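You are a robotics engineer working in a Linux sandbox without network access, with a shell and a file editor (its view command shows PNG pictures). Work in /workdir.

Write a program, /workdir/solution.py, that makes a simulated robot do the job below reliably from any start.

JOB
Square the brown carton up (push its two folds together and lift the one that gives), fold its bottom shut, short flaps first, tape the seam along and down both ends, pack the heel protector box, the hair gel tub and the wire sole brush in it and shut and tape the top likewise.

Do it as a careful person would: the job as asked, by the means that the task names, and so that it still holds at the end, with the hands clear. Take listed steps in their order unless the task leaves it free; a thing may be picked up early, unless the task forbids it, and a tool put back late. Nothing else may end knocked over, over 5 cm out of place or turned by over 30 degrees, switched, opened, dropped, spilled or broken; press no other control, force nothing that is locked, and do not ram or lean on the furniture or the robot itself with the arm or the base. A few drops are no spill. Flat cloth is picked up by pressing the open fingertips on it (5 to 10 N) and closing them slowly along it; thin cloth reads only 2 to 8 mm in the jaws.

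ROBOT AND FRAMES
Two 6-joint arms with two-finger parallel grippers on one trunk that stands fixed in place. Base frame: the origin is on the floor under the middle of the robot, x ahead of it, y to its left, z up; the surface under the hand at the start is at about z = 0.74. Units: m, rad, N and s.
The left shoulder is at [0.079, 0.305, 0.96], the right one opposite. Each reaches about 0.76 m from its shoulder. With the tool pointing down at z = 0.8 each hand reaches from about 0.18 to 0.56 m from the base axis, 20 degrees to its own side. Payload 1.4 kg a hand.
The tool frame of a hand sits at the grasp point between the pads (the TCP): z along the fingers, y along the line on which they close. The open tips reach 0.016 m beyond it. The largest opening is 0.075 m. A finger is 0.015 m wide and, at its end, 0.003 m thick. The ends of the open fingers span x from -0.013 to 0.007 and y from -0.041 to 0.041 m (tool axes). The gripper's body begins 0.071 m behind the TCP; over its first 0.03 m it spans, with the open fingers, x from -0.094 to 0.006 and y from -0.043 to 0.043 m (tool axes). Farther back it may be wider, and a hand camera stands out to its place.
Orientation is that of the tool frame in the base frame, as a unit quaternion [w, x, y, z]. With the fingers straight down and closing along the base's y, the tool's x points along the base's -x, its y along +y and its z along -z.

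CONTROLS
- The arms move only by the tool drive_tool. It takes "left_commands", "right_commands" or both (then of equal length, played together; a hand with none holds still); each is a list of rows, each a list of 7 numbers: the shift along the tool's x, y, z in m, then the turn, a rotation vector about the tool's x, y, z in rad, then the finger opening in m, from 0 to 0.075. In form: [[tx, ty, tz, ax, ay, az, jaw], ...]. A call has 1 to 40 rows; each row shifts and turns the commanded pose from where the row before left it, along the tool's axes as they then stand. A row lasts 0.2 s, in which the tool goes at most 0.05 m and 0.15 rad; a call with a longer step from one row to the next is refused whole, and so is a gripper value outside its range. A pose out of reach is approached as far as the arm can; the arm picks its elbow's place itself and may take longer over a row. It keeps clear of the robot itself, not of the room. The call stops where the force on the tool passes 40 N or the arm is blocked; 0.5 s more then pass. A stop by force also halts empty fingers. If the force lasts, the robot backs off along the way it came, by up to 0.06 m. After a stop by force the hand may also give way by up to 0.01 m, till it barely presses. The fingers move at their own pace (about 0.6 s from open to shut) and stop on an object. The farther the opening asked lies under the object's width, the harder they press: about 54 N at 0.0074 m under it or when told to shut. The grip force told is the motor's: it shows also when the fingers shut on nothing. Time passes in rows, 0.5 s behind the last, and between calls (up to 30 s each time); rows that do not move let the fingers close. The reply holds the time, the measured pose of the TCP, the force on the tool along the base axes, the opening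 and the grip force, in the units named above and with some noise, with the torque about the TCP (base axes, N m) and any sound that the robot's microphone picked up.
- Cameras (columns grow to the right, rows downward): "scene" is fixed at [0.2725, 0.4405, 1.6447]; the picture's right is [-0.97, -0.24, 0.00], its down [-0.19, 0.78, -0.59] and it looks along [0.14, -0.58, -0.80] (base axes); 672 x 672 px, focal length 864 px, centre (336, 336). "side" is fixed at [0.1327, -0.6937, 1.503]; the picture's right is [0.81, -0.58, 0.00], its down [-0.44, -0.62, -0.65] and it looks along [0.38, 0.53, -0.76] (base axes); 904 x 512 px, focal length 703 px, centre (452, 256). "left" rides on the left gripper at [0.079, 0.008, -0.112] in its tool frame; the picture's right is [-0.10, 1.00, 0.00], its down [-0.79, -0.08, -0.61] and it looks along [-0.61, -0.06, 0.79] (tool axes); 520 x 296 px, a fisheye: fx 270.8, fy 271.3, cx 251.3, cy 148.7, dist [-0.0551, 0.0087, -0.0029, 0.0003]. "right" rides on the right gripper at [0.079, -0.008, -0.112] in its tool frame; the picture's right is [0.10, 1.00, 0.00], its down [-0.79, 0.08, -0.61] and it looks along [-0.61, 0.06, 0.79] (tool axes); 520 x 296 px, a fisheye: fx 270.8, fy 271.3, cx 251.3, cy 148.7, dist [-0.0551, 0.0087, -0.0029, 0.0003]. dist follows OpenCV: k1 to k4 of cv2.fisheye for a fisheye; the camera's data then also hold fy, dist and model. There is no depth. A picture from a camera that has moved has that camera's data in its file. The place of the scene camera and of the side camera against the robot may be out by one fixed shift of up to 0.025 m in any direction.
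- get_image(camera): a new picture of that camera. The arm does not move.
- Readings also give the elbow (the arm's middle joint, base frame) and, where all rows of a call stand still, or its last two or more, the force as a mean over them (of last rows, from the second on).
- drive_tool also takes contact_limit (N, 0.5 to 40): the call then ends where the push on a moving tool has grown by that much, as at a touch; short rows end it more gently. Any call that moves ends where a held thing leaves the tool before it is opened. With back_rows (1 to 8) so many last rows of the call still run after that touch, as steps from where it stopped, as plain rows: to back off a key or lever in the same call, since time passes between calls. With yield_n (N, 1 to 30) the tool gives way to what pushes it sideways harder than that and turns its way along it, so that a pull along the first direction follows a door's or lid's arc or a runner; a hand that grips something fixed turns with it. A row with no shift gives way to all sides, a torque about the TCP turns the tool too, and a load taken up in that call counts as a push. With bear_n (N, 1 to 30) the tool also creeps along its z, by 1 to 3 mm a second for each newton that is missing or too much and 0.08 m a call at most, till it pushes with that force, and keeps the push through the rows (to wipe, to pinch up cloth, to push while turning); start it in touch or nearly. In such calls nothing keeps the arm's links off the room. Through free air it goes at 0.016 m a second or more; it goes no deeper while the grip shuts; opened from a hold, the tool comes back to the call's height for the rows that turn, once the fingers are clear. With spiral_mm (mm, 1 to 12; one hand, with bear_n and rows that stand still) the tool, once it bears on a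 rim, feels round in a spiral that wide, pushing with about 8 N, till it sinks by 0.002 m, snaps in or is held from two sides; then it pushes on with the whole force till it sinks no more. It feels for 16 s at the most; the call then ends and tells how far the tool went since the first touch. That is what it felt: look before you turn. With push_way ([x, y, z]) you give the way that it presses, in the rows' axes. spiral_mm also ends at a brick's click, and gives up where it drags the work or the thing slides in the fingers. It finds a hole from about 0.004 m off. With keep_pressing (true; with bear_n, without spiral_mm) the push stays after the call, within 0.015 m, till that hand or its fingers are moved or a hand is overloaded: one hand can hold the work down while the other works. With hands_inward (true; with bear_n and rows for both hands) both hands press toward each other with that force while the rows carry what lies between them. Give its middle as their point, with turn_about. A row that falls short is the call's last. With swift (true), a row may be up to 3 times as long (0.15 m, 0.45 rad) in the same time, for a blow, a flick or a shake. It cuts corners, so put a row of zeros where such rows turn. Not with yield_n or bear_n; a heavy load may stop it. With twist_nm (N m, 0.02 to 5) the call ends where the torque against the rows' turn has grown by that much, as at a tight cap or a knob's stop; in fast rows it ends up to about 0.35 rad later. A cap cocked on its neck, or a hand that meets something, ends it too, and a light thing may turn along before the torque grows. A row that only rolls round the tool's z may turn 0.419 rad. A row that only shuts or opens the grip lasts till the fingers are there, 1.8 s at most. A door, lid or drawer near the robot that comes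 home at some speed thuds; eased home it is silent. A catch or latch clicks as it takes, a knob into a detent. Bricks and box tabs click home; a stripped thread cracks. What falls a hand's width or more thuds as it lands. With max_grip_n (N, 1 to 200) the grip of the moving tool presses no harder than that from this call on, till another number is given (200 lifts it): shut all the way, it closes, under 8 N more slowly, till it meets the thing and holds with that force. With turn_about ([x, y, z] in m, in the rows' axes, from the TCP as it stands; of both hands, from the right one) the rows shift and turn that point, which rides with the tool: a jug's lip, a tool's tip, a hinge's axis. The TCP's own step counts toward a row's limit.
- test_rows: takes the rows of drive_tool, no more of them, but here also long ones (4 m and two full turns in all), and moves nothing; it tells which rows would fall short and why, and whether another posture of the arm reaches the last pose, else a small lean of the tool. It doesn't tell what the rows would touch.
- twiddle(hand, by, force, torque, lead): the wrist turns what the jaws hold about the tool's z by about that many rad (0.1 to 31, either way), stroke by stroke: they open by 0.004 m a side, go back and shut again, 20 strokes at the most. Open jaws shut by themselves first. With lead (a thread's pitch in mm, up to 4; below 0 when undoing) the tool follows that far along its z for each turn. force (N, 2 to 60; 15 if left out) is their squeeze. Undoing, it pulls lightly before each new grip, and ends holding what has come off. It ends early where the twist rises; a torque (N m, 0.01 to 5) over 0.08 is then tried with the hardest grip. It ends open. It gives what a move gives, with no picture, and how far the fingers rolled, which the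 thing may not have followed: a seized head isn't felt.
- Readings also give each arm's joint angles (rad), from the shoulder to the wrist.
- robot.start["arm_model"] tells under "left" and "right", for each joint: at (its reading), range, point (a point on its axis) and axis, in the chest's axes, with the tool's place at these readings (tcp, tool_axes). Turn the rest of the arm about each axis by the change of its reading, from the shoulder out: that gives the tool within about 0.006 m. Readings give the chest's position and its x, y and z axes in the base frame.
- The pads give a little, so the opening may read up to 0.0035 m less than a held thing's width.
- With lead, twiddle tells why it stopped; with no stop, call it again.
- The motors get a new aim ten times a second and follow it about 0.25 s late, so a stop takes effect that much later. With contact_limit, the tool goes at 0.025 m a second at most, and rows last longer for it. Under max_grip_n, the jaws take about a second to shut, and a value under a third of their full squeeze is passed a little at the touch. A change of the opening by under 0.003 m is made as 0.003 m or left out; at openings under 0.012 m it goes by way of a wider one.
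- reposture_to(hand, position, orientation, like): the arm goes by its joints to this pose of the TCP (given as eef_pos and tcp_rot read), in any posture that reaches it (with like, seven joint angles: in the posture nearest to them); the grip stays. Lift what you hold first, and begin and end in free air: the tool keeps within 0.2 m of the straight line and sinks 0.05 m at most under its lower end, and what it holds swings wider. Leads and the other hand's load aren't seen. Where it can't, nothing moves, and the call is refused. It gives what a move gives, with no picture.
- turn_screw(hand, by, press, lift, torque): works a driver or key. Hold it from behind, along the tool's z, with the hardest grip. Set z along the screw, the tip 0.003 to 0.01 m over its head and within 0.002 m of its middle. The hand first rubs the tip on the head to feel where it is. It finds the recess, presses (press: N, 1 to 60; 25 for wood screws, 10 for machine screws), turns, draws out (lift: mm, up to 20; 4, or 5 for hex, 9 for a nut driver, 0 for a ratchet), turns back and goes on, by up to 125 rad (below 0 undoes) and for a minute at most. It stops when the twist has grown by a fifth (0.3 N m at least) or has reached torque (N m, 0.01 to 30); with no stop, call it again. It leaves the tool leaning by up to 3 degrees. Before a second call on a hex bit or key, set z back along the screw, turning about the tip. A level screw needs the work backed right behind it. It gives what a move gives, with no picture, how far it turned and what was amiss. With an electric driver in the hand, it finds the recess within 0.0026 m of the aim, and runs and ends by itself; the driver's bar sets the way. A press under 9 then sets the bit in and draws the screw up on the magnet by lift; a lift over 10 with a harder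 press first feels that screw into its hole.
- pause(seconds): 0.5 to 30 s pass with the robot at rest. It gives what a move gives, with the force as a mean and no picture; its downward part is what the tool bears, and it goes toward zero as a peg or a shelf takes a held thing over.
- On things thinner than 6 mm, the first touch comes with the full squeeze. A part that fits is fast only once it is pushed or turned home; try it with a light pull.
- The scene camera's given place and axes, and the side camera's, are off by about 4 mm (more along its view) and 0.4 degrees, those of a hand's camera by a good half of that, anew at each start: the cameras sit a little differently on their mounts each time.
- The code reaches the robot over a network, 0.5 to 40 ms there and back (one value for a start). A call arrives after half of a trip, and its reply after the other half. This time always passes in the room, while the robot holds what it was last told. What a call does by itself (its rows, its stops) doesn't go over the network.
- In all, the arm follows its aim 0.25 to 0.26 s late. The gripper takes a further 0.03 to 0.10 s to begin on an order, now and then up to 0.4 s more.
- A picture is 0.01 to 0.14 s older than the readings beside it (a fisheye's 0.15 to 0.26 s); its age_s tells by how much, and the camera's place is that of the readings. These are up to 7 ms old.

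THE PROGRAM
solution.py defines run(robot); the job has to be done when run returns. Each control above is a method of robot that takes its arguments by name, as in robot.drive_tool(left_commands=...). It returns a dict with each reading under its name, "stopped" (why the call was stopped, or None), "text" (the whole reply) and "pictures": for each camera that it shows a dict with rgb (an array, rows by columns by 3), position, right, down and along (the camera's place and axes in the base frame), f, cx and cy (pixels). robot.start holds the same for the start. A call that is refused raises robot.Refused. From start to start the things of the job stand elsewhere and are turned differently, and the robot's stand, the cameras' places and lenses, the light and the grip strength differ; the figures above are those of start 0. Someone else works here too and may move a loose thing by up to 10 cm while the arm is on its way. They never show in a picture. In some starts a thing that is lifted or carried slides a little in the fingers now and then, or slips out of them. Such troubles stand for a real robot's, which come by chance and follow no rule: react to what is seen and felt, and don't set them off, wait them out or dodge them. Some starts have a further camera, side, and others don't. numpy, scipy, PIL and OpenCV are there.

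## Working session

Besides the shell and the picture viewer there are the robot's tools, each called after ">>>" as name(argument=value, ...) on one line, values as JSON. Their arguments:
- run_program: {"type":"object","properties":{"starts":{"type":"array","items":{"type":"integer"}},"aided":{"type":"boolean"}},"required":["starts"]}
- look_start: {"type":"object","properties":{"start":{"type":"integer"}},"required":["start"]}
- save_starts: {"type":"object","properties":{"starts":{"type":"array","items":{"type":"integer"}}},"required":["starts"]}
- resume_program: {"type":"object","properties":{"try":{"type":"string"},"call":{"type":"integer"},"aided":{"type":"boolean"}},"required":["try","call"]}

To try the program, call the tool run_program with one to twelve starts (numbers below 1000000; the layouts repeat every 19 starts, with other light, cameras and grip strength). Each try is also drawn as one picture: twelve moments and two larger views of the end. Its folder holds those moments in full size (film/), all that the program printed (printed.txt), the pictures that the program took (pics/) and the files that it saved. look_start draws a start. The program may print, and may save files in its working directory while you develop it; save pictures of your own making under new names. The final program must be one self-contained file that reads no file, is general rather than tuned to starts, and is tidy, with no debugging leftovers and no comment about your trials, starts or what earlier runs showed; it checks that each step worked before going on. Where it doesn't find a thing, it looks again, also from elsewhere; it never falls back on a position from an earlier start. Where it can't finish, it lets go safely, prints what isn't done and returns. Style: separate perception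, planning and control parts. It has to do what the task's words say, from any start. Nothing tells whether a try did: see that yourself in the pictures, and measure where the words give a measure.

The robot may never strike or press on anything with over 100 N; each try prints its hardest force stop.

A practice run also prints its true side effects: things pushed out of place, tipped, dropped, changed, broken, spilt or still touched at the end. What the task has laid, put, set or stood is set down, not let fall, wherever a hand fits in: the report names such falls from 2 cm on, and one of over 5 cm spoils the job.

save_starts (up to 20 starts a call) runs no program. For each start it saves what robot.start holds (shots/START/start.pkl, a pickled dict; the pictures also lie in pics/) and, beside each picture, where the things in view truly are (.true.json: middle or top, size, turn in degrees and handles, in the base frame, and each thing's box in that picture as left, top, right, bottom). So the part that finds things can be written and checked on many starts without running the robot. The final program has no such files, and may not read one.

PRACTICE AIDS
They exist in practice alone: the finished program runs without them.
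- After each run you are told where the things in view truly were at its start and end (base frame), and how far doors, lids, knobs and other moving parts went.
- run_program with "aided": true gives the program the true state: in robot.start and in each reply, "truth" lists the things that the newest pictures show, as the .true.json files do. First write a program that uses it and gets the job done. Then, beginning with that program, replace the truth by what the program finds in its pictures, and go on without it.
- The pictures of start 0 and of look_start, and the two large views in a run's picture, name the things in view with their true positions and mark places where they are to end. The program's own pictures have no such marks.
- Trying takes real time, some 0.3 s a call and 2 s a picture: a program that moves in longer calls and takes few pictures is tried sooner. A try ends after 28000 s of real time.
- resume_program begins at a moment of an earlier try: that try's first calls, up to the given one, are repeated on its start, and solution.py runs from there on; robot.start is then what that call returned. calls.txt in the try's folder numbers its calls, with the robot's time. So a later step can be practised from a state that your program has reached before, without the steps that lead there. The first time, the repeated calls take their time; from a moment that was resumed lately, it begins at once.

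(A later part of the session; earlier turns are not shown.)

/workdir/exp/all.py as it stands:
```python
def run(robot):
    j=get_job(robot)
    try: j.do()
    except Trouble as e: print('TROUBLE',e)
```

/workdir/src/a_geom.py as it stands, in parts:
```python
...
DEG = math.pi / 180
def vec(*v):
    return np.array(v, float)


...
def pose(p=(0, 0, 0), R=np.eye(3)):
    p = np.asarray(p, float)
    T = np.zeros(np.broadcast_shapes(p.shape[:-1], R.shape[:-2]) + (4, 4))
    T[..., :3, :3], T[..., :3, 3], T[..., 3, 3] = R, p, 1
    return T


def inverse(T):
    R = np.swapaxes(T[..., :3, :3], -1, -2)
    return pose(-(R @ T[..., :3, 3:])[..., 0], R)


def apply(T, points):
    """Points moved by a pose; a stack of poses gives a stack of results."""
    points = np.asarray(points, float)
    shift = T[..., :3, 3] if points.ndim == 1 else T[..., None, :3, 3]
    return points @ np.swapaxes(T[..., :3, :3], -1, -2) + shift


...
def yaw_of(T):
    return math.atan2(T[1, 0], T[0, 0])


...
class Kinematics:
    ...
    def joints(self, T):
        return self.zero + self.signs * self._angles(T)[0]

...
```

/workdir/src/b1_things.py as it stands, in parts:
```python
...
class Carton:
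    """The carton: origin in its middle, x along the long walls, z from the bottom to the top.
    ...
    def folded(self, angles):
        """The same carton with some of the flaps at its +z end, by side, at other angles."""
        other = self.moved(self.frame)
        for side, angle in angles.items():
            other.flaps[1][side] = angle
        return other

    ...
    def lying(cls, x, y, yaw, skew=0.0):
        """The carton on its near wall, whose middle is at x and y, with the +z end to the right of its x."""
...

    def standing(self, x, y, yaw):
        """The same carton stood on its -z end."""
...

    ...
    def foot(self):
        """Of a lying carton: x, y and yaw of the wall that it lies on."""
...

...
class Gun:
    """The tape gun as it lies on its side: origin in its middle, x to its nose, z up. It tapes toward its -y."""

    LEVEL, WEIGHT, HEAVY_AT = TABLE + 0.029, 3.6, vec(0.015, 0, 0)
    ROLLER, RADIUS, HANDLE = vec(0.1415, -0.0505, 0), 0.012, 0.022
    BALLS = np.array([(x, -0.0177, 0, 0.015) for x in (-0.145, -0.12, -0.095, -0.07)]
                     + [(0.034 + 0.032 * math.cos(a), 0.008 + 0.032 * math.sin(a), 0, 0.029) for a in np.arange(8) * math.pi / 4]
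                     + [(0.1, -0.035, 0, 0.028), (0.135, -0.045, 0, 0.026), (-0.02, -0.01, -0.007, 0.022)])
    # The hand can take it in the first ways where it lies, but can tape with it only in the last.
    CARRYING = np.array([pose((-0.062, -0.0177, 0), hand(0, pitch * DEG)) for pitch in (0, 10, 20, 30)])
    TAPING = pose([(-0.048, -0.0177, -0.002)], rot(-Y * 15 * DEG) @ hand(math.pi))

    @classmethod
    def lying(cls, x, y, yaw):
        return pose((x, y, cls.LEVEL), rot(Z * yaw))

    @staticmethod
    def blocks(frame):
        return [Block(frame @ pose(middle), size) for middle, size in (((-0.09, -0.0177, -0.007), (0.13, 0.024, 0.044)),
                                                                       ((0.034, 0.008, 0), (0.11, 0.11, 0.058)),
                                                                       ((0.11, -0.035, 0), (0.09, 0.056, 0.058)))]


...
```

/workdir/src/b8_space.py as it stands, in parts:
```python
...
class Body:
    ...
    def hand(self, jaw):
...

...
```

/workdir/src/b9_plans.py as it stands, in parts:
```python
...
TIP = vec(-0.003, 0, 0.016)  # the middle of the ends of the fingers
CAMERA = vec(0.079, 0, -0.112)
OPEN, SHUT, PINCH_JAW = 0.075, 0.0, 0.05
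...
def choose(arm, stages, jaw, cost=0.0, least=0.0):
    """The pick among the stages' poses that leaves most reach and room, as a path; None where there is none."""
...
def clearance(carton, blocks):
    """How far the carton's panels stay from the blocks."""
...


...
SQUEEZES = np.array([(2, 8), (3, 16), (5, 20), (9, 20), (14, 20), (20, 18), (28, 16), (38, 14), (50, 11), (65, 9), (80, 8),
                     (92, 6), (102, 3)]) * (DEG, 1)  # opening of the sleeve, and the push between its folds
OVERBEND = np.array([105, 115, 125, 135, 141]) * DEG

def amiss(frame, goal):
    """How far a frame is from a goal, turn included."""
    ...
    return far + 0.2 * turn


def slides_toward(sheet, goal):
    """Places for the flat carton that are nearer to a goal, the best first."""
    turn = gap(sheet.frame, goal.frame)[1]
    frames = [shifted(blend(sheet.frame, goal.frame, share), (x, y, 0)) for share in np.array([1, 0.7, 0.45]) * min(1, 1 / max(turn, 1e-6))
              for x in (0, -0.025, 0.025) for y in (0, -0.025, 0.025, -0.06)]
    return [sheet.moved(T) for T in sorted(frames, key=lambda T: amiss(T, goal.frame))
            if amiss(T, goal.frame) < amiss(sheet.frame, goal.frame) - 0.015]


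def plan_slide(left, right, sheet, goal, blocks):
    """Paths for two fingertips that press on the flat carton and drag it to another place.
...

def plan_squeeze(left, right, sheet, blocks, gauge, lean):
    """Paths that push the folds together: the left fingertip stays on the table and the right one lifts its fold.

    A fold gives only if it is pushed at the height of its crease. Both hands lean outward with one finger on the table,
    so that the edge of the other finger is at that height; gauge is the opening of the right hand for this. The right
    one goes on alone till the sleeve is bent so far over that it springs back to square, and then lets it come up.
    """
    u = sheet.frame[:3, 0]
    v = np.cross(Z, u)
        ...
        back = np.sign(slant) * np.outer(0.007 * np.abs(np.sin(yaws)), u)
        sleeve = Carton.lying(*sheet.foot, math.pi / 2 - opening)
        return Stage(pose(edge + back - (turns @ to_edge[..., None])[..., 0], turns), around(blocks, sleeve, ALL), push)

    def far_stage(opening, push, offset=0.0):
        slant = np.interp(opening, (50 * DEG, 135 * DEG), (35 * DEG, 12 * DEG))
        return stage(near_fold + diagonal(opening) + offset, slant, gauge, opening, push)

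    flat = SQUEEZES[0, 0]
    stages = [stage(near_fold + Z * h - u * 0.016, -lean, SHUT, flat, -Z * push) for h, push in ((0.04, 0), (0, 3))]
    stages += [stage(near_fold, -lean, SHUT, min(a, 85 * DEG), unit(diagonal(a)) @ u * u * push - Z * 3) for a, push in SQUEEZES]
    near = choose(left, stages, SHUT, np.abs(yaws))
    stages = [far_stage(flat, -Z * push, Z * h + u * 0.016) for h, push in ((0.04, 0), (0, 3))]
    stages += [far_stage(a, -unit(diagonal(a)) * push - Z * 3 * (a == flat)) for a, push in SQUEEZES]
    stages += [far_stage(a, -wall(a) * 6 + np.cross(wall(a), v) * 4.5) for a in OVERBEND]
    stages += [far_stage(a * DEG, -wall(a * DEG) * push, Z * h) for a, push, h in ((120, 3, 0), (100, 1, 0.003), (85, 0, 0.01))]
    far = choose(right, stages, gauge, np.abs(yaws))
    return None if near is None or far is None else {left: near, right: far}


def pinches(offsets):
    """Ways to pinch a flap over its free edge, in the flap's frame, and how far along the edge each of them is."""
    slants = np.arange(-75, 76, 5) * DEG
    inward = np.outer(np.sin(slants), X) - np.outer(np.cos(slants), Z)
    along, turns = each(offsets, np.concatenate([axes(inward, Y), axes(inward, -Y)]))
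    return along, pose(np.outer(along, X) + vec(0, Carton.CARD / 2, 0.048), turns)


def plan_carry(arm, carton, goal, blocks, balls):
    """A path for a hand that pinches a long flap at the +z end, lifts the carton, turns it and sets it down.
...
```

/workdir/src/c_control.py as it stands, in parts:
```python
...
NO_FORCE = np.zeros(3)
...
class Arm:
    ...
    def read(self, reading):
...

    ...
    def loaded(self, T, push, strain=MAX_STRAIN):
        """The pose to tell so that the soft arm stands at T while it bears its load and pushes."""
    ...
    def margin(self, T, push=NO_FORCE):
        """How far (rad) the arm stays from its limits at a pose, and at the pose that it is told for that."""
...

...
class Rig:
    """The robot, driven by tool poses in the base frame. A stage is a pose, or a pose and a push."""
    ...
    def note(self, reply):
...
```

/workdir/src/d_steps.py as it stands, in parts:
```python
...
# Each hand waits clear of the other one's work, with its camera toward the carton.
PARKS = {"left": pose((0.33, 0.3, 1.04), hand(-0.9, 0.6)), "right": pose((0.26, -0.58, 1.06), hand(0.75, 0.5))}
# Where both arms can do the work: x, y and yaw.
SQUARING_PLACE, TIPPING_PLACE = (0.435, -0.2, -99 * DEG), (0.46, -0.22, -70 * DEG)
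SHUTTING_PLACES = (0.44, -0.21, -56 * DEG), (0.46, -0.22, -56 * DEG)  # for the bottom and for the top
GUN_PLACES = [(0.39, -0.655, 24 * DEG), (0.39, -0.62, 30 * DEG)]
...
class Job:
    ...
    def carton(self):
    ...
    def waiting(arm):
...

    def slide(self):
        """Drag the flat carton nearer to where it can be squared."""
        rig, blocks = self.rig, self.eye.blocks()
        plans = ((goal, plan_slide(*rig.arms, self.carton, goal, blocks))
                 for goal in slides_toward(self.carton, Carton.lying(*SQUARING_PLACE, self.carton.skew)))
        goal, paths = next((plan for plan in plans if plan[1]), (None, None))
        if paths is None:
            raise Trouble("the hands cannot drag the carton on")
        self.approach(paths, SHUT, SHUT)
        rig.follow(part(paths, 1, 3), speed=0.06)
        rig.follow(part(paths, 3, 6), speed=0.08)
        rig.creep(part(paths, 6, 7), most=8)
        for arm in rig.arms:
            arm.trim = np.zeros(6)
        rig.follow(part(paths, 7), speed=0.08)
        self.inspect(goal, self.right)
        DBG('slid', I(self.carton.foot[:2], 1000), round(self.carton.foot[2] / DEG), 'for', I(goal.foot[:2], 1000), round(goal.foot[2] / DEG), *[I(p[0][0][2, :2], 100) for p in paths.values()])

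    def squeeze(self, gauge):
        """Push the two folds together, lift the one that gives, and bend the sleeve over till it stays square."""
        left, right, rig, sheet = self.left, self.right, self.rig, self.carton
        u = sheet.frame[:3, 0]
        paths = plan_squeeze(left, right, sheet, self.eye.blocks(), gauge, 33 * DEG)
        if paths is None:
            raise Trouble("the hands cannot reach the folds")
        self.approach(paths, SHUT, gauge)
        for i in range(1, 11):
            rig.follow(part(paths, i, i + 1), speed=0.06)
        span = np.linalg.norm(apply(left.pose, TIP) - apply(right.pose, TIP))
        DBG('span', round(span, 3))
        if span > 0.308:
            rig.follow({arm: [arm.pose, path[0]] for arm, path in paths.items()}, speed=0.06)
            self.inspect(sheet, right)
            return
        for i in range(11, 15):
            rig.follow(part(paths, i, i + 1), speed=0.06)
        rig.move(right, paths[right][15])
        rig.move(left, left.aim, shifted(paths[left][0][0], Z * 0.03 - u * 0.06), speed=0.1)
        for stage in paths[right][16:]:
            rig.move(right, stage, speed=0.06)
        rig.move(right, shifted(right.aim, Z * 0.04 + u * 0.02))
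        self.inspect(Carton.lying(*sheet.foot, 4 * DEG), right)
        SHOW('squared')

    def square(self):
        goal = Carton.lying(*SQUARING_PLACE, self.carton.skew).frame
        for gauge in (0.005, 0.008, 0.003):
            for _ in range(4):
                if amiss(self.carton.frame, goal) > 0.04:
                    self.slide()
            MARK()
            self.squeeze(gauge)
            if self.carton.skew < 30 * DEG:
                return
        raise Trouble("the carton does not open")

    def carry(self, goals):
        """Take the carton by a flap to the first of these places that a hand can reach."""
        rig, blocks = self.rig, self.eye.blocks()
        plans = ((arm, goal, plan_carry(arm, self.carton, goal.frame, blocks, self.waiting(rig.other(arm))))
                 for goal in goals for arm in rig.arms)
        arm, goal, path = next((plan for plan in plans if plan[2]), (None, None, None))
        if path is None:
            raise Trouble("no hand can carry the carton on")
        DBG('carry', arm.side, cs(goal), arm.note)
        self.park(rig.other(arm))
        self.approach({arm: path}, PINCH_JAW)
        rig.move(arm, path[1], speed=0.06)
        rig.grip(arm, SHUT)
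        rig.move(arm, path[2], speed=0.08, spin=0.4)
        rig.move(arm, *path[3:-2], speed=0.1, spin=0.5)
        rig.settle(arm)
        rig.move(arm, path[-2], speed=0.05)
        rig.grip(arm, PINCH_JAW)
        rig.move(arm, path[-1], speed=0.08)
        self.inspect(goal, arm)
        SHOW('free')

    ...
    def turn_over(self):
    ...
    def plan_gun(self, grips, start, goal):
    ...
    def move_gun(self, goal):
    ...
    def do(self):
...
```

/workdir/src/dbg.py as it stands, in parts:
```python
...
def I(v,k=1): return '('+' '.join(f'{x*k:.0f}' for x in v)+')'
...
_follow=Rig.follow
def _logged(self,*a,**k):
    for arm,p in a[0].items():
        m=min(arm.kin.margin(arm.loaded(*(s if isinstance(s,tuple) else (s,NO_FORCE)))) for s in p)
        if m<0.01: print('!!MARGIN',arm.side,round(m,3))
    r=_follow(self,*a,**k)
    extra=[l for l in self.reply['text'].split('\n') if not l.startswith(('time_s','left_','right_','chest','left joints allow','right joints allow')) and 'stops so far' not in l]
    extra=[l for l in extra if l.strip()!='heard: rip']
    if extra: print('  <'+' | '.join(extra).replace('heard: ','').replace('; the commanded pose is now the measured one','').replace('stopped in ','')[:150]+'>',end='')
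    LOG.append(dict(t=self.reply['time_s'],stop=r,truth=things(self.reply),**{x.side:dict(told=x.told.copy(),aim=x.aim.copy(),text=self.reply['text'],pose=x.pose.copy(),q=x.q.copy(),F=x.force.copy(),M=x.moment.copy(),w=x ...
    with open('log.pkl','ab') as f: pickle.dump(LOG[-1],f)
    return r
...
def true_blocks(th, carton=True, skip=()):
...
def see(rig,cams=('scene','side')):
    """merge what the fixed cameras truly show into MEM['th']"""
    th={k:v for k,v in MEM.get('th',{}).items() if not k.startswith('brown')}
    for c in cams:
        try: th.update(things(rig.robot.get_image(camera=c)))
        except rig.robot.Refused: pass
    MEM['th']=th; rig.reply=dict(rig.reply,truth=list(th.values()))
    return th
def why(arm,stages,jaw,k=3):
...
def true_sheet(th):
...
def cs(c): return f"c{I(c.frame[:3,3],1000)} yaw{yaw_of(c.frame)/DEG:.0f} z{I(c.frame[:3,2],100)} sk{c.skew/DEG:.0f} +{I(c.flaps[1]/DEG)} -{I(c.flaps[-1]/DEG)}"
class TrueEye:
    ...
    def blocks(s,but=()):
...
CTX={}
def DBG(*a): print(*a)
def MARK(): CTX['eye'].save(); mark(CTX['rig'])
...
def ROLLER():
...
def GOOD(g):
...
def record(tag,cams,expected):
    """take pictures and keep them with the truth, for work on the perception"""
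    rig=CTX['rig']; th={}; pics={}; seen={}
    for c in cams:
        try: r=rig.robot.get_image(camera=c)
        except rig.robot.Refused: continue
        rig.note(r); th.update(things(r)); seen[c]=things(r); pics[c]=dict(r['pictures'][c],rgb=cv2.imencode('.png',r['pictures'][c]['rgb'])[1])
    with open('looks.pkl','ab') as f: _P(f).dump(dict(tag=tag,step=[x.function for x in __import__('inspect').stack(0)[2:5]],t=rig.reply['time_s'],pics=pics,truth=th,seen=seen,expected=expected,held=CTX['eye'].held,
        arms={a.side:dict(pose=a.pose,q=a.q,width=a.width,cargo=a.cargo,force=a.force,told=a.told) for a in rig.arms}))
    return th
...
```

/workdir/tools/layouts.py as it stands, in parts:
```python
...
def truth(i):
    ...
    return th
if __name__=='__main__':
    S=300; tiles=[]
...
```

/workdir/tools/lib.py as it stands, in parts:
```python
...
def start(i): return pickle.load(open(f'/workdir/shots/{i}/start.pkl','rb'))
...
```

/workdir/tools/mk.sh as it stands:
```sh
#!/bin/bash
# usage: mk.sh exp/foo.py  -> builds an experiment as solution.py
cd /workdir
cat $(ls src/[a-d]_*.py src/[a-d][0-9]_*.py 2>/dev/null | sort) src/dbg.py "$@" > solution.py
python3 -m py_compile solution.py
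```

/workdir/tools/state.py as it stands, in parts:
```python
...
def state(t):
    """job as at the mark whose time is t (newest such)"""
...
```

```bash
cd /workdir && python3 - <<'E'
p='src/b9_plans.py'; s=open(p).read()
s=s.replace("def plan_squeeze(left, right, sheet, blocks, gauge, lean):","def plan_squeeze(left, right, sheet, blocks, gauge, least=0.0):")
s=s.replace("    flat = SQUEEZES[0, 0]\n","    flat, lean = SQUEEZES[0, 0], 33 * DEG\n")
s=s.replace("near = choose(left, stages, SHUT, np.abs(yaws))","near = choose(left, stages, SHUT, np.abs(yaws), least)").replace("far = choose(right, stages, gauge, np.abs(yaws))","far = choose(right, stages, gauge, np.abs(yaws), least)")
s=s.replace('''def pinches(offsets):''','''def squaring_place(left, right, sheet, blocks):
    """The flat carton at the place nearest to the best one where the hands have room to square it."""
    best = Carton.lying(*SQUARING_PLACE, sheet.skew)
    places = [Carton.lying(*(SQUARING_PLACE + vec(x, y, yaw * DEG)), sheet.skew)
              for x in (0, -0.015, 0.015, 0.03) for y in (0, 0.015, -0.015, 0.03, -0.03, -0.045) for yaw in (0, -6, 6)]
    places.sort(key=lambda place: amiss(place.frame, best.frame))
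    return next((place for least in (0.01, 0.004) for place in places
                 if clearance(place, blocks) > 1.5 * least and plan_squeeze(left, right, place, blocks, 0.005, least)), best)


def pinches(offsets):''')
s=s.replace('''OVERBEND = np''','''SQUARING_PLACE = vec(0.435, -0.195, -99 * DEG)  # x, y and yaw
OVERBEND = np''')
open(p,'w').write(s)
p='src/d_steps.py'; s=open(p).read()
s=s.replace("SQUARING_PLACE, TIPPING_PLACE = (0.435, -0.2, -99 * DEG), (0.46, -0.22, -70 * DEG)","TIPPING_PLACE = (0.46, -0.22, -70 * DEG)")
s=s.replace("def slide(self):","def slide(self, place):").replace("slides_toward(self.carton, Carton.lying(*SQUARING_PLACE, self.carton.skew))","slides_toward(self.carton, place)")
s=s.replace("gauge, 33 * DEG)","gauge)")
s=s.replace('''        goal = Carton.lying(*SQUARING_PLACE, self.carton.skew).frame
''','''        arms, blocks = self.rig.arms, self.eye.blocks()
        place = squaring_place(*arms, self.carton, blocks)
''').replace('''                if amiss(self.carton.frame, goal) > 0.04:
                    self.slide()
''','''                if amiss(self.carton.frame, place.frame) > 0.04 or not plan_squeeze(*arms, self.carton, blocks, gauge):
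                    self.slide(place)
''')
open(p,'w').write(s)
p='src/b9_plans.py'; s=open(p).read()
s=s.replace("< amiss(sheet.frame, goal.frame) - 0.015]","< 0.75 * amiss(sheet.frame, goal.frame)]")
open(p,'w').write(s)
E
cat > tmp/t11.py <<'E'
exec(open('/workdir/tools/state.py').read())
rig=Rig(Rb); L,R=rig.arms
for a in rig.arms: a.aim=PARKS[a.side]
for i in range(19):
    th=truth(i)
    if 'brown carton' not in th: continue
    s=true_sheet(th); B=true_blocks(th,False,['red tape gun'])+Gun.blocks(Gun.lying(*GUN_PLACES[0])); t0=time.time(); goal=squaring_place(L,R,s,B);  print(i,I(goal.foot[:2],1000),round(goal.foot[2]/DEG),end=': ')
    for k in range(4):
        if amiss(s.frame,goal.frame)<=0.04 and plan_squeeze(L,R,s,B,0.005): break
        for n,g in enumerate(slides_toward(s,goal)):
            p=plan_slide(L,R,s,g,B)
            if p: break
        else: print('FAIL',end=''); break
        s=g; print(n,end=' | ')
    print('sq',plan_squeeze(L,R,s,B,0.005) is not None,L.note[:2],R.note[:2],round(time.time()-t0,1))
t=vec(0.45,-0.21,0.82); out=[]
for x in (0.22,0.26,0.3,0.34):
  for y in (-0.54,-0.58):
    for z in (0.98,1.02):
      for h in np.arange(0,1.3,0.1):
        for pt in np.arange(0.2,0.9,0.1):
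            P=pose((x,y,z),hand(h,pt)); q=apply(inverse(P),t)-CAMERA; a,b=math.atan2(-q[0],q[2])/DEG,math.atan2(q[1],q[2])/DEG
            if 15<a<30 and abs(b)<35: out.append((round(float(R.kin.margin(P)),2),x,y,z,round(h,1),round(pt,1),round(a),round(b)))
print(sorted(out)[::-1][:8])
E
tools/mk.sh exp/all.py && python3 tmp/t11.py
```

```text
0 (465 -210) -99: 0 | sq True (0.38, 0.0199) (0.11, 0.0104) 1.5
2 (435 -195) -99: 0 | sq True (0.78, 0.0199) (0.24, 0.0213) 1.0
3 (435 -195) -99: 0 | sq True (0.78, 0.0199) (0.24, 0.0213) 1.8
4 (435 -195) -99: 0 | 0 | sq True (0.78, 0.0198) (0.24, 0.0213) 2.8
5 (435 -195) -99: 0 | sq True (0.78, 0.0199) (0.24, 0.0213) 1.9
6 (435 -195) -99: 0 | sq True (0.78, 0.0199) (0.24, 0.0213) 1.4
7 (435 -195) -99: 0 | sq True (0.42, 0.0127) (0.24, 0.0213) 1.6
8 (435 -195) -99: 0 | sq True (0.78, 0.0199) (0.24, 0.0213) 1.8
9 (435 -195) -99: 0 | sq True (0.78, 0.0199) (0.24, 0.0213) 1.8
10 (435 -210) -99: 0 | sq True (0.29, 0.0114) (0.18, 0.0099) 1.4
11 (435 -195) -99: 0 | sq True (0.42, 0.0142) (0.24, 0.0213) 1.6
12 (435 -225) -105: 0 | sq True (0.43, 0.0121) (0.07, 0.0116) 4.7
13 (435 -195) -99: 0 | sq True (0.78, 0.0199) (0.24, 0.0213) 1.3
14 (435 -195) -99: 0 | sq True (0.78, 0.0199) (0.24, 0.0213) 1.6
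15 (435 -195) -99: 0 | sq True (0.78, 0.0199) (0.24, 0.0213) 1.7
16 (435 -195) -99: 0 | sq True (0.78, 0.0199) (0.24, 0.0213) 1.2
17 (435 -195) -99: 0 | sq True (0.78, 0.0199) (0.24, 0.0213) 1.7
18 (435 -195) -99: 0 | sq True (0.78, 0.0199) (0.24, 0.0213) 1.4
[(0.53, 0.3, -0.54, 0.98, np.float64(0.3), np.float64(0.8), 18, 34), (0.51, 0.34, -0.54, 0.98, np.float64(0.4), np.float64(0.8), 18, 34), (0.49, 0.3, -0.54, 0.98, np.float64(0.3), np.float64(0.7), 22, 35), (0.47, 0.34, -0.54, 0.98, np.float64(0.4), np.float64(0.7), 22, 34), (0.42, 0.34, -0.54, 0.98, np.float64(0.4), np.float64(0.6), 26, 35), (0.41, 0.3, -0.54, 0.98, np.float64(0.4), np.float64(0.8), 20, 31), (0.41, 0.26, -0.54, 0.98, np.float64(0.3), np.float64(0.8), 21, 31), (0.4, 0.3, -0.54, 0.98, np.float64(0.4), np.float64(0.7), 24, 31)]
```

```bash
cd /workdir && sed -i 's/pose((0.26, -0.58, 1.06), hand(0.75, 0.5))/pose((0.28, -0.55, 0.99), hand(0.35, 0.75))/' src/d_steps.py && tools/mk.sh exp/all.py && python3 tmp/t12.py | grep -E "^(left|right)"
```

```text
left 0.29715492622144235 (-11 -11 102 71 60 -58) carton at (34 -24) 0.6807858553291344 route True
right 0.34911870905202247 (-63 7 98 68 47 -80) carton at (25 34) 0.5076042848908521 route True
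```

>>> run_program(starts=[2,4,12], aided=true)

```text
start 2: the program crashed; ended at 5 s after 3 calls; force stops 0; side effects: none; picture: runs/088_start2/film.png
truly, at the start (base frame, m): brown carton middle [0.501, -0.06, 0.742], turned -72.0 degrees; heel protector box middle [0.501, 0.189, 0.764], turned -93.0 degrees; brown carton inside top [0.461, -0.073, 0.808], turned -72.0 degrees; hair gel tub middle [0.582, 0.246, 0.766], turned -96.0 degrees; wire sole brush middle [0.656, 0.198, 0.761], turned -99.0 degrees; brown carton left bottom flap middle [0.417, -0.051, 0.748], turned to 0.0 degrees (shut 90.0, open 0.0); brown carton front bottom flap middle [0.424, -0.086, 0.742], turned to 0.0 degrees (shut 90.0, open 0.0); brown carton back bottom flap middle [0.464, -0.209, 0.75], turned to 0.0 degrees (shut 90.0, open 0.0); brown carton left wall middle [0.491, -0.027, 0.748], turned to 2.0 degrees (shut 90.0, open 0.0); brown carton right bottom flap middle [0.479, -0.241, 0.744], turned to -0.0 degrees (shut 90.0, open 0.0); brown carton back wall middle [0.542, -0.184, 0.75], turned to 178.0 degrees (shut 90.0, open 0.0); goods board middle [0.575, 0.207, 0.744], turned -96.0 degrees; brown carton left top flap middle [0.564, -0.003, 0.748], turned to 0.0 degrees (shut 90.0, open 0.0); brown carton right wall middle [0.553, -0.217, 0.744], turned to 2.0 degrees (shut 90.0, open 0.0); brown carton front top flap middle [0.579, -0.035, 0.742], turned to 0.0 degrees (shut 90.0, open 0.0); brown carton back top flap middle [0.619, -0.159, 0.75], turned to 0.0 degrees (shut 90.0, open 0.0)
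truly, at the end (base frame, m): brown carton middle [0.501, -0.06, 0.742], turned -72.0 degrees; heel protector box middle [0.501, 0.189, 0.764], turned -93.0 degrees; brown carton inside top [0.461, -0.073, 0.808], turned -72.0 degrees; hair gel tub middle [0.582, 0.246, 0.766], turned -96.0 degrees; wire sole brush middle [0.656, 0.198, 0.761], turned -99.0 degrees; goods board middle [0.575, 0.207, 0.744], turned -96.0 degrees; brown carton left bottom flap middle [0.417, -0.051, 0.748], turned to 0.0 degrees (shut 90.0, open 0.0); brown carton left wall middle [0.491, -0.027, 0.748], turned to 2.0 degrees (shut 90.0, open 0.0); brown carton left top flap middle [0.564, -0.003, 0.748], turned to 0.0 degrees (shut 90.0, open 0.0); brown carton front bottom flap middle [0.424, -0.086, 0.742], turned to 0.0 degrees (shut 90.0, open 0.0); brown carton front top flap middle [0.579, -0.035, 0.742], turned to 0.0 degrees (shut 90.0, open 0.0); red tape gun middle [0.55, -0.449, 0.769], turned 14.0 degrees; brown carton right bottom flap middle [0.479, -0.241, 0.744], turned to -0.0 degrees (shut 90.0, open 0.0); brown carton back bottom flap middle [0.464, -0.209, 0.75], turned to 0.0 degrees (shut 90.0, open 0.0); brown carton back wall middle [0.542, -0.184, 0.75], turned to 178.0 degrees (shut 90.0, open 0.0); brown carton back top flap middle [0.619, -0.159, 0.75], turned to 0.0 degrees (shut 90.0, open 0.0)
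truly, parts that move: brown carton left bottom flap turns from 90 (shut) to 0 (open) degrees: 0 at the start, 0 to 0 on the way, 0 at the end; brown carton front bottom flap turns from 90 (shut) to 0 (open) degrees: 0 at the start, 0 to 0 on the way, 0 at the end; brown carton back bottom flap turns from 90 (shut) to 0 (open) degrees: 0 at the start, 0 to 0 on the way, 0 at the end; brown carton left wall turns from 90 (shut) to 0 (open) degrees: 2 at the start, 2 to 2 on the way, 2 at the end; brown carton right bottom flap turns from 90 (shut) to 0 (open) degrees: -0 at the start, -0 to -0 on the way, -0 at the end; brown carton back wall turns from 90 (shut) to 0 (open) degrees: 178 at the start, 178 to 178 on the way, 178 at the end; brown carton left top flap turns from 90 (shut) to 0 (open) degrees: 0 at the start, 0 to 0 on the way, 0 at the end; brown carton right wall turns from 90 (shut) to 0 (open) degrees: 2 at the start, 2 to 2 on the way, 2 at the end
Traceback (most recent call last):
  File "solution.py", line 1928, in run
    try: j.do()
         ~~~~^^
  File "solution.py", line 1677, in do
    self.eye.look()
    ~~~~~~~~~~~~~^^
  File "solution.py", line 1871, in look
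    th=record('look',cams,expected or s.carton)
  File "solution.py", line 1921, in record
    rig.note(r); th.update(things(r)); seen[c]=things(r); pics[c]=dict(r['pictures'][c],rgb=cv2.imencode('.png',r['pictures'][c]['rgb'])[1])
    ~~~~~~~~^^^
  File "solution.py", line 1143, in note
    arm.read(reply)
    ~~~~~~~~^^^^^^^
  File "solution.py", line 1073, in read
    w, x, y, z = reading[self.side + "_tcp_rot"]
                 ~~~~~~~^^^^^^^^^^^^^^^^^^^^^^^^
KeyError: 'left_tcp_rot'

start 4: the program crashed; ended at 4 s after 3 calls; force stops 0; side effects: none; picture: runs/088_start4/film.png
truly, at the start (base frame, m): brown carton middle [0.368, -0.26, 0.742], turned 12.0 degrees; heel protector box middle [0.325, 0.152, 0.764], turned -167.0 degrees; brown carton inside top [0.377, -0.301, 0.808], turned 12.0 degrees; hair gel tub middle [0.402, 0.089, 0.766], turned -170.0 degrees; wire sole brush middle [0.377, 0.004, 0.761], turned -173.0 degrees; brown carton left bottom flap middle [0.35, -0.343, 0.748], turned to 0.0 degrees (shut 90.0, open 0.0); goods board middle [0.362, 0.085, 0.744], turned -170.0 degrees; brown carton left wall middle [0.334, -0.267, 0.748], turned to 2.0 degrees (shut 90.0, open 0.0); brown carton front bottom flap middle [0.385, -0.339, 0.742], turned to 0.0 degrees (shut 90.0, open 0.0); brown carton left top flap middle [0.318, -0.191, 0.748], turned to 0.0 degrees (shut 90.0, open 0.0); brown carton front top flap middle [0.351, -0.18, 0.742], turned to 0.0 degrees (shut 90.0, open 0.0); brown carton back bottom flap middle [0.512, -0.312, 0.75], turned to 0.0 degrees (shut 90.0, open 0.0); brown carton back wall middle [0.495, -0.233, 0.75], turned to 178.0 degrees (shut 90.0, open 0.0); brown carton back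 top flap middle [0.478, -0.153, 0.75], turned to 0.0 degrees (shut 90.0, open 0.0); brown carton right bottom flap middle [0.546, -0.301, 0.744], turned to -0.0 degrees (shut 90.0, open 0.0); brown carton right top flap middle [0.513, -0.15, 0.744], turned to -0.0 degrees (shut 90.0, open 0.0)
truly, at the end (base frame, m): brown carton middle [0.368, -0.26, 0.742], turned 12.0 degrees; heel protector box middle [0.325, 0.152, 0.764], turned -167.0 degrees; brown carton inside top [0.377, -0.301, 0.808], turned 12.0 degrees; hair gel tub middle [0.402, 0.089, 0.766], turned -170.0 degrees; wire sole brush middle [0.377, 0.004, 0.761], turned -173.0 degrees; goods board middle [0.362, 0.085, 0.744], turned -170.0 degrees; red tape gun middle [0.459, -0.564, 0.769], turned -11.0 degrees; brown carton left bottom flap middle [0.35, -0.343, 0.748], turned to 0.0 degrees (shut 90.0, open 0.0); brown carton front bottom flap middle [0.385, -0.339, 0.742], turned to 0.0 degrees (shut 90.0, open 0.0); brown carton left wall middle [0.334, -0.267, 0.748], turned to 2.0 degrees (shut 90.0, open 0.0); brown carton back top flap middle [0.478, -0.153, 0.75], turned to 0.0 degrees (shut 90.0, open 0.0); brown carton right top flap middle [0.513, -0.15, 0.744], turned to -0.0 degrees (shut 90.0, open 0.0); brown carton front top flap middle [0.351, -0.18, 0.742], turned to 0.0 degrees (shut 90.0, open 0.0); brown carton left top flap middle [0.318, -0.191, 0.748], turned to 0.0 degrees (shut 90.0, open 0.0); brown carton back bottom flap middle [0.512, -0.312, 0.75], turned to 0.0 degrees (shut 90.0, open 0.0); washing basket middle [0.76, 0.227, 0.785], turned 180.0 degrees
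truly, parts that move: brown carton left bottom flap turns from 90 (shut) to 0 (open) degrees: 0 at the start, 0 to 0 on the way, 0 at the end; brown carton left wall turns from 90 (shut) to 0 (open) degrees: 2 at the start, 2 to 2 on the way, 2 at the end; brown carton front bottom flap turns from 90 (shut) to 0 (open) degrees: 0 at the start, 0 to 0 on the way, 0 at the end; brown carton left top flap turns from 90 (shut) to 0 (open) degrees: 0 at the start, 0 to 0 on the way, 0 at the end; brown carton front top flap turns from 90 (shut) to 0 (open) degrees: 0 at the start, 0 to 0 on the way, 0 at the end; brown carton back bottom flap turns from 90 (shut) to 0 (open) degrees: 0 at the start, 0 to 0 on the way, 0 at the end; brown carton back wall turns from 90 (shut) to 0 (open) degrees: 178 at the start, 178 to 178 on the way, 178 at the end; brown carton back top flap turns from 90 (shut) to 0 (open) degrees: 0 at the start, 0 to 0 on the way, 0 at the end
Traceback (most recent call last):
  File "solution.py", line 1928, in run
    try: j.do()
         ~~~~^^
  File "solution.py", line 1677, in do
    self.eye.look()
    ~~~~~~~~~~~~~^^
  File "solution.py", line 1871, in look
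    th=record('look',cams,expected or s.carton)
  File "solution.py", line 1921, in record
    rig.note(r); th.update(things(r)); seen[c]=things(r); pics[c]=dict(r['pictures'][c],rgb=cv2.imencode('.png',r['pictures'][c]['rgb'])[1])
    ~~~~~~~~^^^
  File "solution.py", line 1143, in note
    arm.read(reply)
    ~~~~~~~~^^^^^^^
  File "solution.py", line 1073, in read
    w, x, y, z = reading[self.side + "_tcp_rot"]
                 ~~~~~~~^^^^^^^^^^^^^^^^^^^^^^^^
KeyError: 'left_tcp_rot'

start 12: the program crashed; ended at 4 s after 3 calls; force stops 0; side effects: none; picture: runs/088_start12/film.png
truly, at the start (base frame, m): brown carton middle [0.475, -0.248, 0.742], turned -103.0 degrees; heel protector box middle [0.478, 0.128, 0.764], turned 171.0 degrees; brown carton inside top [0.434, -0.239, 0.808], turned -103.0 degrees; hair gel tub middle [0.526, 0.041, 0.766], turned 168.0 degrees; wire sole brush middle [0.47, -0.028, 0.761], turned 165.0 degrees; brown carton front bottom flap middle [0.396, -0.23, 0.742], turned to 0.0 degrees (shut 90.0, open 0.0); brown carton left bottom flap middle [0.408, -0.196, 0.748], turned to 0.0 degrees (shut 90.0, open 0.0); brown carton back bottom flap middle [0.366, -0.356, 0.75], turned to 0.0 degrees (shut 90.0, open 0.0); brown carton right bottom flap middle [0.361, -0.391, 0.744], turned to -0.0 degrees (shut 90.0, open 0.0); brown carton left wall middle [0.483, -0.214, 0.748], turned to 2.0 degrees (shut 90.0, open 0.0); brown carton back wall middle [0.445, -0.375, 0.75], turned to 178.0 degrees (shut 90.0, open 0.0); brown carton right wall middle [0.437, -0.409, 0.744], turned to 2.0 degrees (shut 90.0, open 0.0); brown carton left top flap middle [0.558, -0.232, 0.748], turned to 0.0 degrees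 (shut 90.0, open 0.0); brown carton front top flap middle [0.554, -0.267, 0.742], turned to 0.0 degrees (shut 90.0, open 0.0); brown carton back top flap middle [0.524, -0.394, 0.75], turned to 0.0 degrees (shut 90.0, open 0.0); brown carton right top flap middle [0.512, -0.427, 0.744], turned to -0.0 degrees (shut 90.0, open 0.0)
truly, at the end (base frame, m): brown carton middle [0.475, -0.248, 0.742], turned -103.0 degrees; heel protector box middle [0.478, 0.128, 0.764], turned 171.0 degrees; brown carton inside top [0.434, -0.239, 0.808], turned -103.0 degrees; hair gel tub middle [0.526, 0.041, 0.766], turned 168.0 degrees; wire sole brush middle [0.47, -0.028, 0.761], turned 165.0 degrees; goods board middle [0.487, 0.052, 0.744], turned 168.0 degrees; brown carton right bottom flap middle [0.361, -0.391, 0.744], turned to -0.0 degrees (shut 90.0, open 0.0); brown carton back bottom flap middle [0.366, -0.356, 0.75], turned to 0.0 degrees (shut 90.0, open 0.0); brown carton right wall middle [0.437, -0.409, 0.744], turned to 2.0 degrees (shut 90.0, open 0.0); brown carton back wall middle [0.445, -0.375, 0.75], turned to 178.0 degrees (shut 90.0, open 0.0); brown carton right top flap middle [0.512, -0.427, 0.744], turned to -0.0 degrees (shut 90.0, open 0.0); brown carton back top flap middle [0.524, -0.394, 0.75], turned to 0.0 degrees (shut 90.0, open 0.0); red tape gun middle [0.57, -0.595, 0.769], turned 7.0 degrees; brown carton left bottom flap middle [0.408, -0.196, 0.748], turned to 0.0 degrees (shut 90.0, open 0.0); brown carton front bottom flap middle [0.396, -0.23, 0.742], turned to 0.0 degrees (shut 90.0, open 0.0); brown carton left wall middle [0.483, -0.214, 0.748], turned to 2.0 degrees (shut 90.0, open 0.0)
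truly, parts that move: brown carton front bottom flap turns from 90 (shut) to 0 (open) degrees: 0 at the start, 0 to 0 on the way, 0 at the end; brown carton left bottom flap turns from 90 (shut) to 0 (open) degrees: 0 at the start, 0 to 0 on the way, 0 at the end; brown carton back bottom flap turns from 90 (shut) to 0 (open) degrees: 0 at the start, 0 to 0 on the way, 0 at the end; brown carton right bottom flap turns from 90 (shut) to 0 (open) degrees: -0 at the start, -0 to -0 on the way, -0 at the end; brown carton left wall turns from 90 (shut) to 0 (open) degrees: 2 at the start, 2 to 2 on the way, 2 at the end; brown carton back wall turns from 90 (shut) to 0 (open) degrees: 178 at the start, 178 to 178 on the way, 178 at the end; brown carton right wall turns from 90 (shut) to 0 (open) degrees: 2 at the start, 2 to 2 on the way, 2 at the end; brown carton left top flap turns from 90 (shut) to 0 (open) degrees: 0 at the start, 0 to 0 on the way, 0 at the end
Traceback (most recent call last):
  File "solution.py", line 1928, in run
    try: j.do()
         ~~~~^^
  File "solution.py", line 1677, in do
    self.eye.look()
    ~~~~~~~~~~~~~^^
  File "solution.py", line 1871, in look
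    th=record('look',cams,expected or s.carton)
  File "solution.py", line 1921, in record
    rig.note(r); th.update(things(r)); seen[c]=things(r); pics[c]=dict(r['pictures'][c],rgb=cv2.imencode('.png',r['pictures'][c]['rgb'])[1])
    ~~~~~~~~^^^
  File "solution.py", line 1143, in note
    arm.read(reply)
    ~~~~~~~~^^^^^^^
  File "solution.py", line 1073, in read
    w, x, y, z = reading[self.side + "_tcp_rot"]
                 ~~~~~~~^^^^^^^^^^^^^^^^^^^^^^^^
KeyError: 'left_tcp_rot'
```

```bash
cd /workdir && sed -i 's/rig.note(r); th.update(things(r)); seen/th.update(things(r)); seen/' src/dbg.py && python3 - <<'E'
p='src/dbg.py'; s=open(p).read()
s=s.replace("    with open('looks.pkl','ab') as f:","    rig.reply=dict(rig.reply,truth=list(th.values()))\n    with open('looks.pkl','ab') as f:")
open(p,'w').write(s)
E
cat tools/lib.py | head -3; cat > tools/dry.py <<'E'
"""dry run of the steps with ideal outcomes: python3 tools/dry.py 0 4 ..."""
exec(open('/workdir/tools/state.py').read())
import sys,traceback
GUNS={1:(0.40,-0.48,-8),2:(0.55,-0.449,14),4:(0.459,-0.564,-11),7:(0.41,-0.55,0),8:(0.5,-0.5,-20),9:(0.48,-0.53,8),10:(0.55,-0.65,3),11:(0.55,-0.6,-10),12:(0.57,-0.595,7),13:(0.55,-0.54,0),14:(0.4,-0.45,-12),15:(0.53,-0.5,10)}
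class Mock:
    Refused=KeyError; n=0; t=0.0
    def __init__(s,i): s.start=start(i)
    def reply(s): s.n+=1; return dict(s.start,stopped=None,text='heard: snap',time_s=s.t)
    def drive_tool(s,**k):
        for h in ('left_commands','right_commands'):
            if h in k:
                r=np.array(k[h]); assert 1<=len(r)<=40 and np.linalg.norm(r[:,:3],axis=1).max()<=0.05 and np.linalg.norm(r[:,3:6],axis=1).max()<=0.15,(h,np.linalg.norm(r[:,:3],axis=1).max(),np.linalg.norm(r[:,3:6],axis=1).max())
        s.t+=0.5+0.2*len(r); return s.reply()
    def pause(s,**k): return s.reply()
    def reposture_to(s,**k): return s.reply()
def ideal(self,*a,**k):
    for arm,p in a[0].items():
        m=min(arm.kin.margin(arm.loaded(*(x if isinstance(x,tuple) else (x,NO_FORCE)))) for x in p)
        if m<0.01: print('!!MARGIN',arm.side,round(m,3),traceback.extract_stack()[-3].name)
    r=_follow(self,*a,**k)
    for x in self.arms: x.pose=x.aim.copy(); x.q=x.kin.joints(x.aim); x.width=max(x.jaw,0.0036 if not len(x.cargo) else 0.03)
    return r
Rig.follow=ideal
Rig.note=lambda self,r: setattr(self,'reply',r) or r
class Ideal(TrueEye):
    def __init__(s,rig,i):
        s.rig=rig; s.th=truth(i)
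        if 'red tape gun' not in s.th: x,y,a=GUNS[i]; s.th['red tape gun']=dict(centre=vec(x,y,0.769),yaw=a,size=[.3,.13,.058])
        s.carton=true_sheet(s.th) if 'brown carton' in s.th else Carton.lying(0.37,-0.06,-108*DEG,88*DEG)
    def save(s): pass
    def look(s,expected=None,cams=None): s.carton=expected or s.carton; return s.carton
    def set_down(s,name,goal):
        s.held=tuple(n for n in s.held if n!=name); t=s.th[s.NAMES[name]]; s.th[s.NAMES[name]]=dict(t,centre=goal[:3,3]+Z*t['size'][2]/2*(name!='gun'),yaw=yaw_of(goal)/DEG); print('[put',name[:4],end='] ')
    def see_held(s,name,T): return T
def SHOW(*a): pass
REC=MARK=GOOD=ROLLER=DBG=SHOW
if __name__=='__main__':
  for i in map(int,sys.argv[1:]):
    r=Mock(i); rig=Rig(r); eye=Ideal(rig,i); CTX.update(rig=rig,eye=eye); j=Job(rig,eye); t0=time.time(); print(i,end=' ')
    cl=j.clamp
    def clamp():
        eye.carton=eye.carton.folded(dict.fromkeys(range(4),90*DEG)); cl()
    j.clamp=clamp
    try: j.do(); print('done',r.n,'calls',round(r.t),'s; cpu',round(time.time()-t0))
    except Trouble as e: print('TROUBLE',e,[f.name for f in traceback.extract_tb(e.__traceback__)][2:])
    except KeyError as e: print('missing',e)
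E
tools/mk.sh exp/all.py && (python3 tools/dry.py 0 2 4 12 & python3 tools/dry.py 3 5 8 16 > tmp/d2.txt; wait; cat tmp/d2.txt)
```

```text
import glob as _g
for _f in sorted(_g.glob('/workdir/src/[a-d]*_*.py'))+['/workdir/src/dbg.py']:
    exec(compile(open(_f).read(),_f,'exec'))
0 [put gun] [put gun] TROUBLE the left arm has no free way ['turn_over', 'carry', 'approach', 'travel']
2 [put gun] [put gun] [put heel] [put hair] [put wire] [put gun] done 404 calls 690 s; cpu 18
4 [put gun] [put gun] [put heel] [put gun] done 388 calls 673 s; cpu 18
12 [put gun] TROUBLE the carton does not open ['square']
3 TROUBLE the right hand cannot get there ['move_gun', 'take', 'approach']
5 [put gun] [put gun] [put wire] [put gun] done 382 calls 657 s; cpu 17
8 [put gun] [put gun] [put heel] [put hair] [put wire] [put gun] done 404 calls 680 s; cpu 20
16 [put gun] [put gun] [put heel] [put hair] [put wire] [put gun] done 404 calls 678 s; cpu 19
```

```bash
cd /workdir && cat > tmp/t15.py <<'E'
__name__='x'
exec(open('/workdir/tools/dry.py').read())
DBG=print; VERB[0]=0
def job(i):
    r=Mock(i); rig=Rig(r); eye=Ideal(rig,i); CTX.update(rig=rig,eye=eye); return Job(rig,eye)
j=job(3); VERB[0]=1; j.plan_gun(Gun.CARRYING,j.eye.gun,Gun.lying(*GUN_PLACES[0])); VERB[0]=0
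j=job(12)
try: j.move_gun(Gun.lying(*GUN_PLACES[0])); j.square()
except Trouble as e: print(e)
j=job(0); j.move_gun(Gun.lying(*GUN_PLACES[0])); j.eye.carton=Carton(np.eye(4),0,{1:[90*DEG]*4,-1:[0]*4}).standing(0.44,-0.21,-56*DEG)
try: j.turn_over()
except Trouble as e: print(e)
VERB[0]=1; c=j.carton; print(cs(c)); plan_carry(j.right,c,c.standing(*SHUTTING_PLACES[1]).frame,j.eye.blocks(),j.waiting(j.left))
E
python3 tmp/t15.py
```

```text
right
 z (0 0 -100) x (-99 10 0) rooms (57 0 29 85 54 87) ball,block 11 4 (0)
gun (0.43, 0.0612, 0.0612)
took gun 0.03 (-54 18 31)
[put gun] slid (435 -225) -105 for (435 -225) -105 (-45 -0) (0 0)
span 0.311
span 0.312
span 0.31
the carton does not open
gun (0.42, 0.0607, 0.0612)
took gun 0.03 (-58 18 21)
[put gun] clasp c(420 -220 809) yaw-100 z(98 -17 -0) sk0 +(90 90 90 90) -(0 0 0 0) (0.15, 0.0144, 0.0144) (0.14, 0.0141, 0.0162)
carry left c(460 -220 792) yaw-56 z(0 0 100) sk0 +(0 0 0 0) -(90 90 90 90) (0.27, 0.0153, 0.0153)
the left arm has no free way
c(420 -220 809) yaw-100 z(-98 17 0) sk0 +(0 0 0 0) -(90 90 90 90)
```

```bash
cd /workdir && python3 - <<'E'
p='src/d_steps.py'; s=open(p).read()
s=s.replace("for goal in goals for arm in rig.arms)","for goal in goals for arm in rig.arms[::-1])")
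s=s.replace('''        span = np.linalg.norm(apply(left.pose, TIP) - apply(right.pose, TIP))
        DBG('span', round(span, 3))
        if span > 0.308:''','''        wider = math.dist(apply(left.pose, TIP), apply(right.pose, TIP)) - math.dist(apply(left.aim, TIP), apply(right.aim, TIP))
        DBG('wider', round(wider, 3))
        if wider > 0.012:''')
open(p,'w').write(s)
p='src/b1_things.py'; s=open(p).read()
s=s.replace("for pitch in (0, 10, 20, 30)])","for pitch in (-16, -8, 0, 10, 20, 30)])")
open(p,'w').write(s)
E
tools/mk.sh exp/all.py && (python3 tools/dry.py 0 1 3 6 7 9 10 11 & python3 tools/dry.py 12 13 14 15 17 18 > tmp/d2.txt; wait; cat tmp/d2.txt)
```

```text
0 [put gun] [put gun] [put gun] done 336 calls 576 s; cpu 14
1 [put gun] [put gun] [put heel] [put hair] [put wire] [put gun] done 372 calls 639 s; cpu 23
3 [put gun] [put gun] [put heel] [put gun] done 348 calls 601 s; cpu 21
6 [put gun] [put gun] [put heel] [put gun] done 348 calls 595 s; cpu 14
7 [put gun] [put gun] missing 'goods board'
9 [put gun] [put gun] [put heel] [put wire] [put gun] done 360 calls 610 s; cpu 15
10 [put gun] [put gun] [put heel] [put wire] [put gun] done 360 calls 620 s; cpu 15
11 [put gun] [put gun] missing 'goods board'
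12 [put gun] [put gun] missing 'goods board'
13 [put gun] [put gun] [put wire] [put gun] done 348 calls 591 s; cpu 15
14 [put gun] [put gun] [put heel] [put wire] [put gun] done 360 calls 618 s; cpu 23
15 [put gun] [put gun] [put heel] [put wire] [put gun] done 360 calls 620 s; cpu 17
17 [put gun] [put gun] [put heel] [put hair] [put wire] [put gun] done 372 calls 643 s; cpu 20
18 [put gun] [put gun] [put heel] [put gun] done 348 calls 595 s; cpu 15
```

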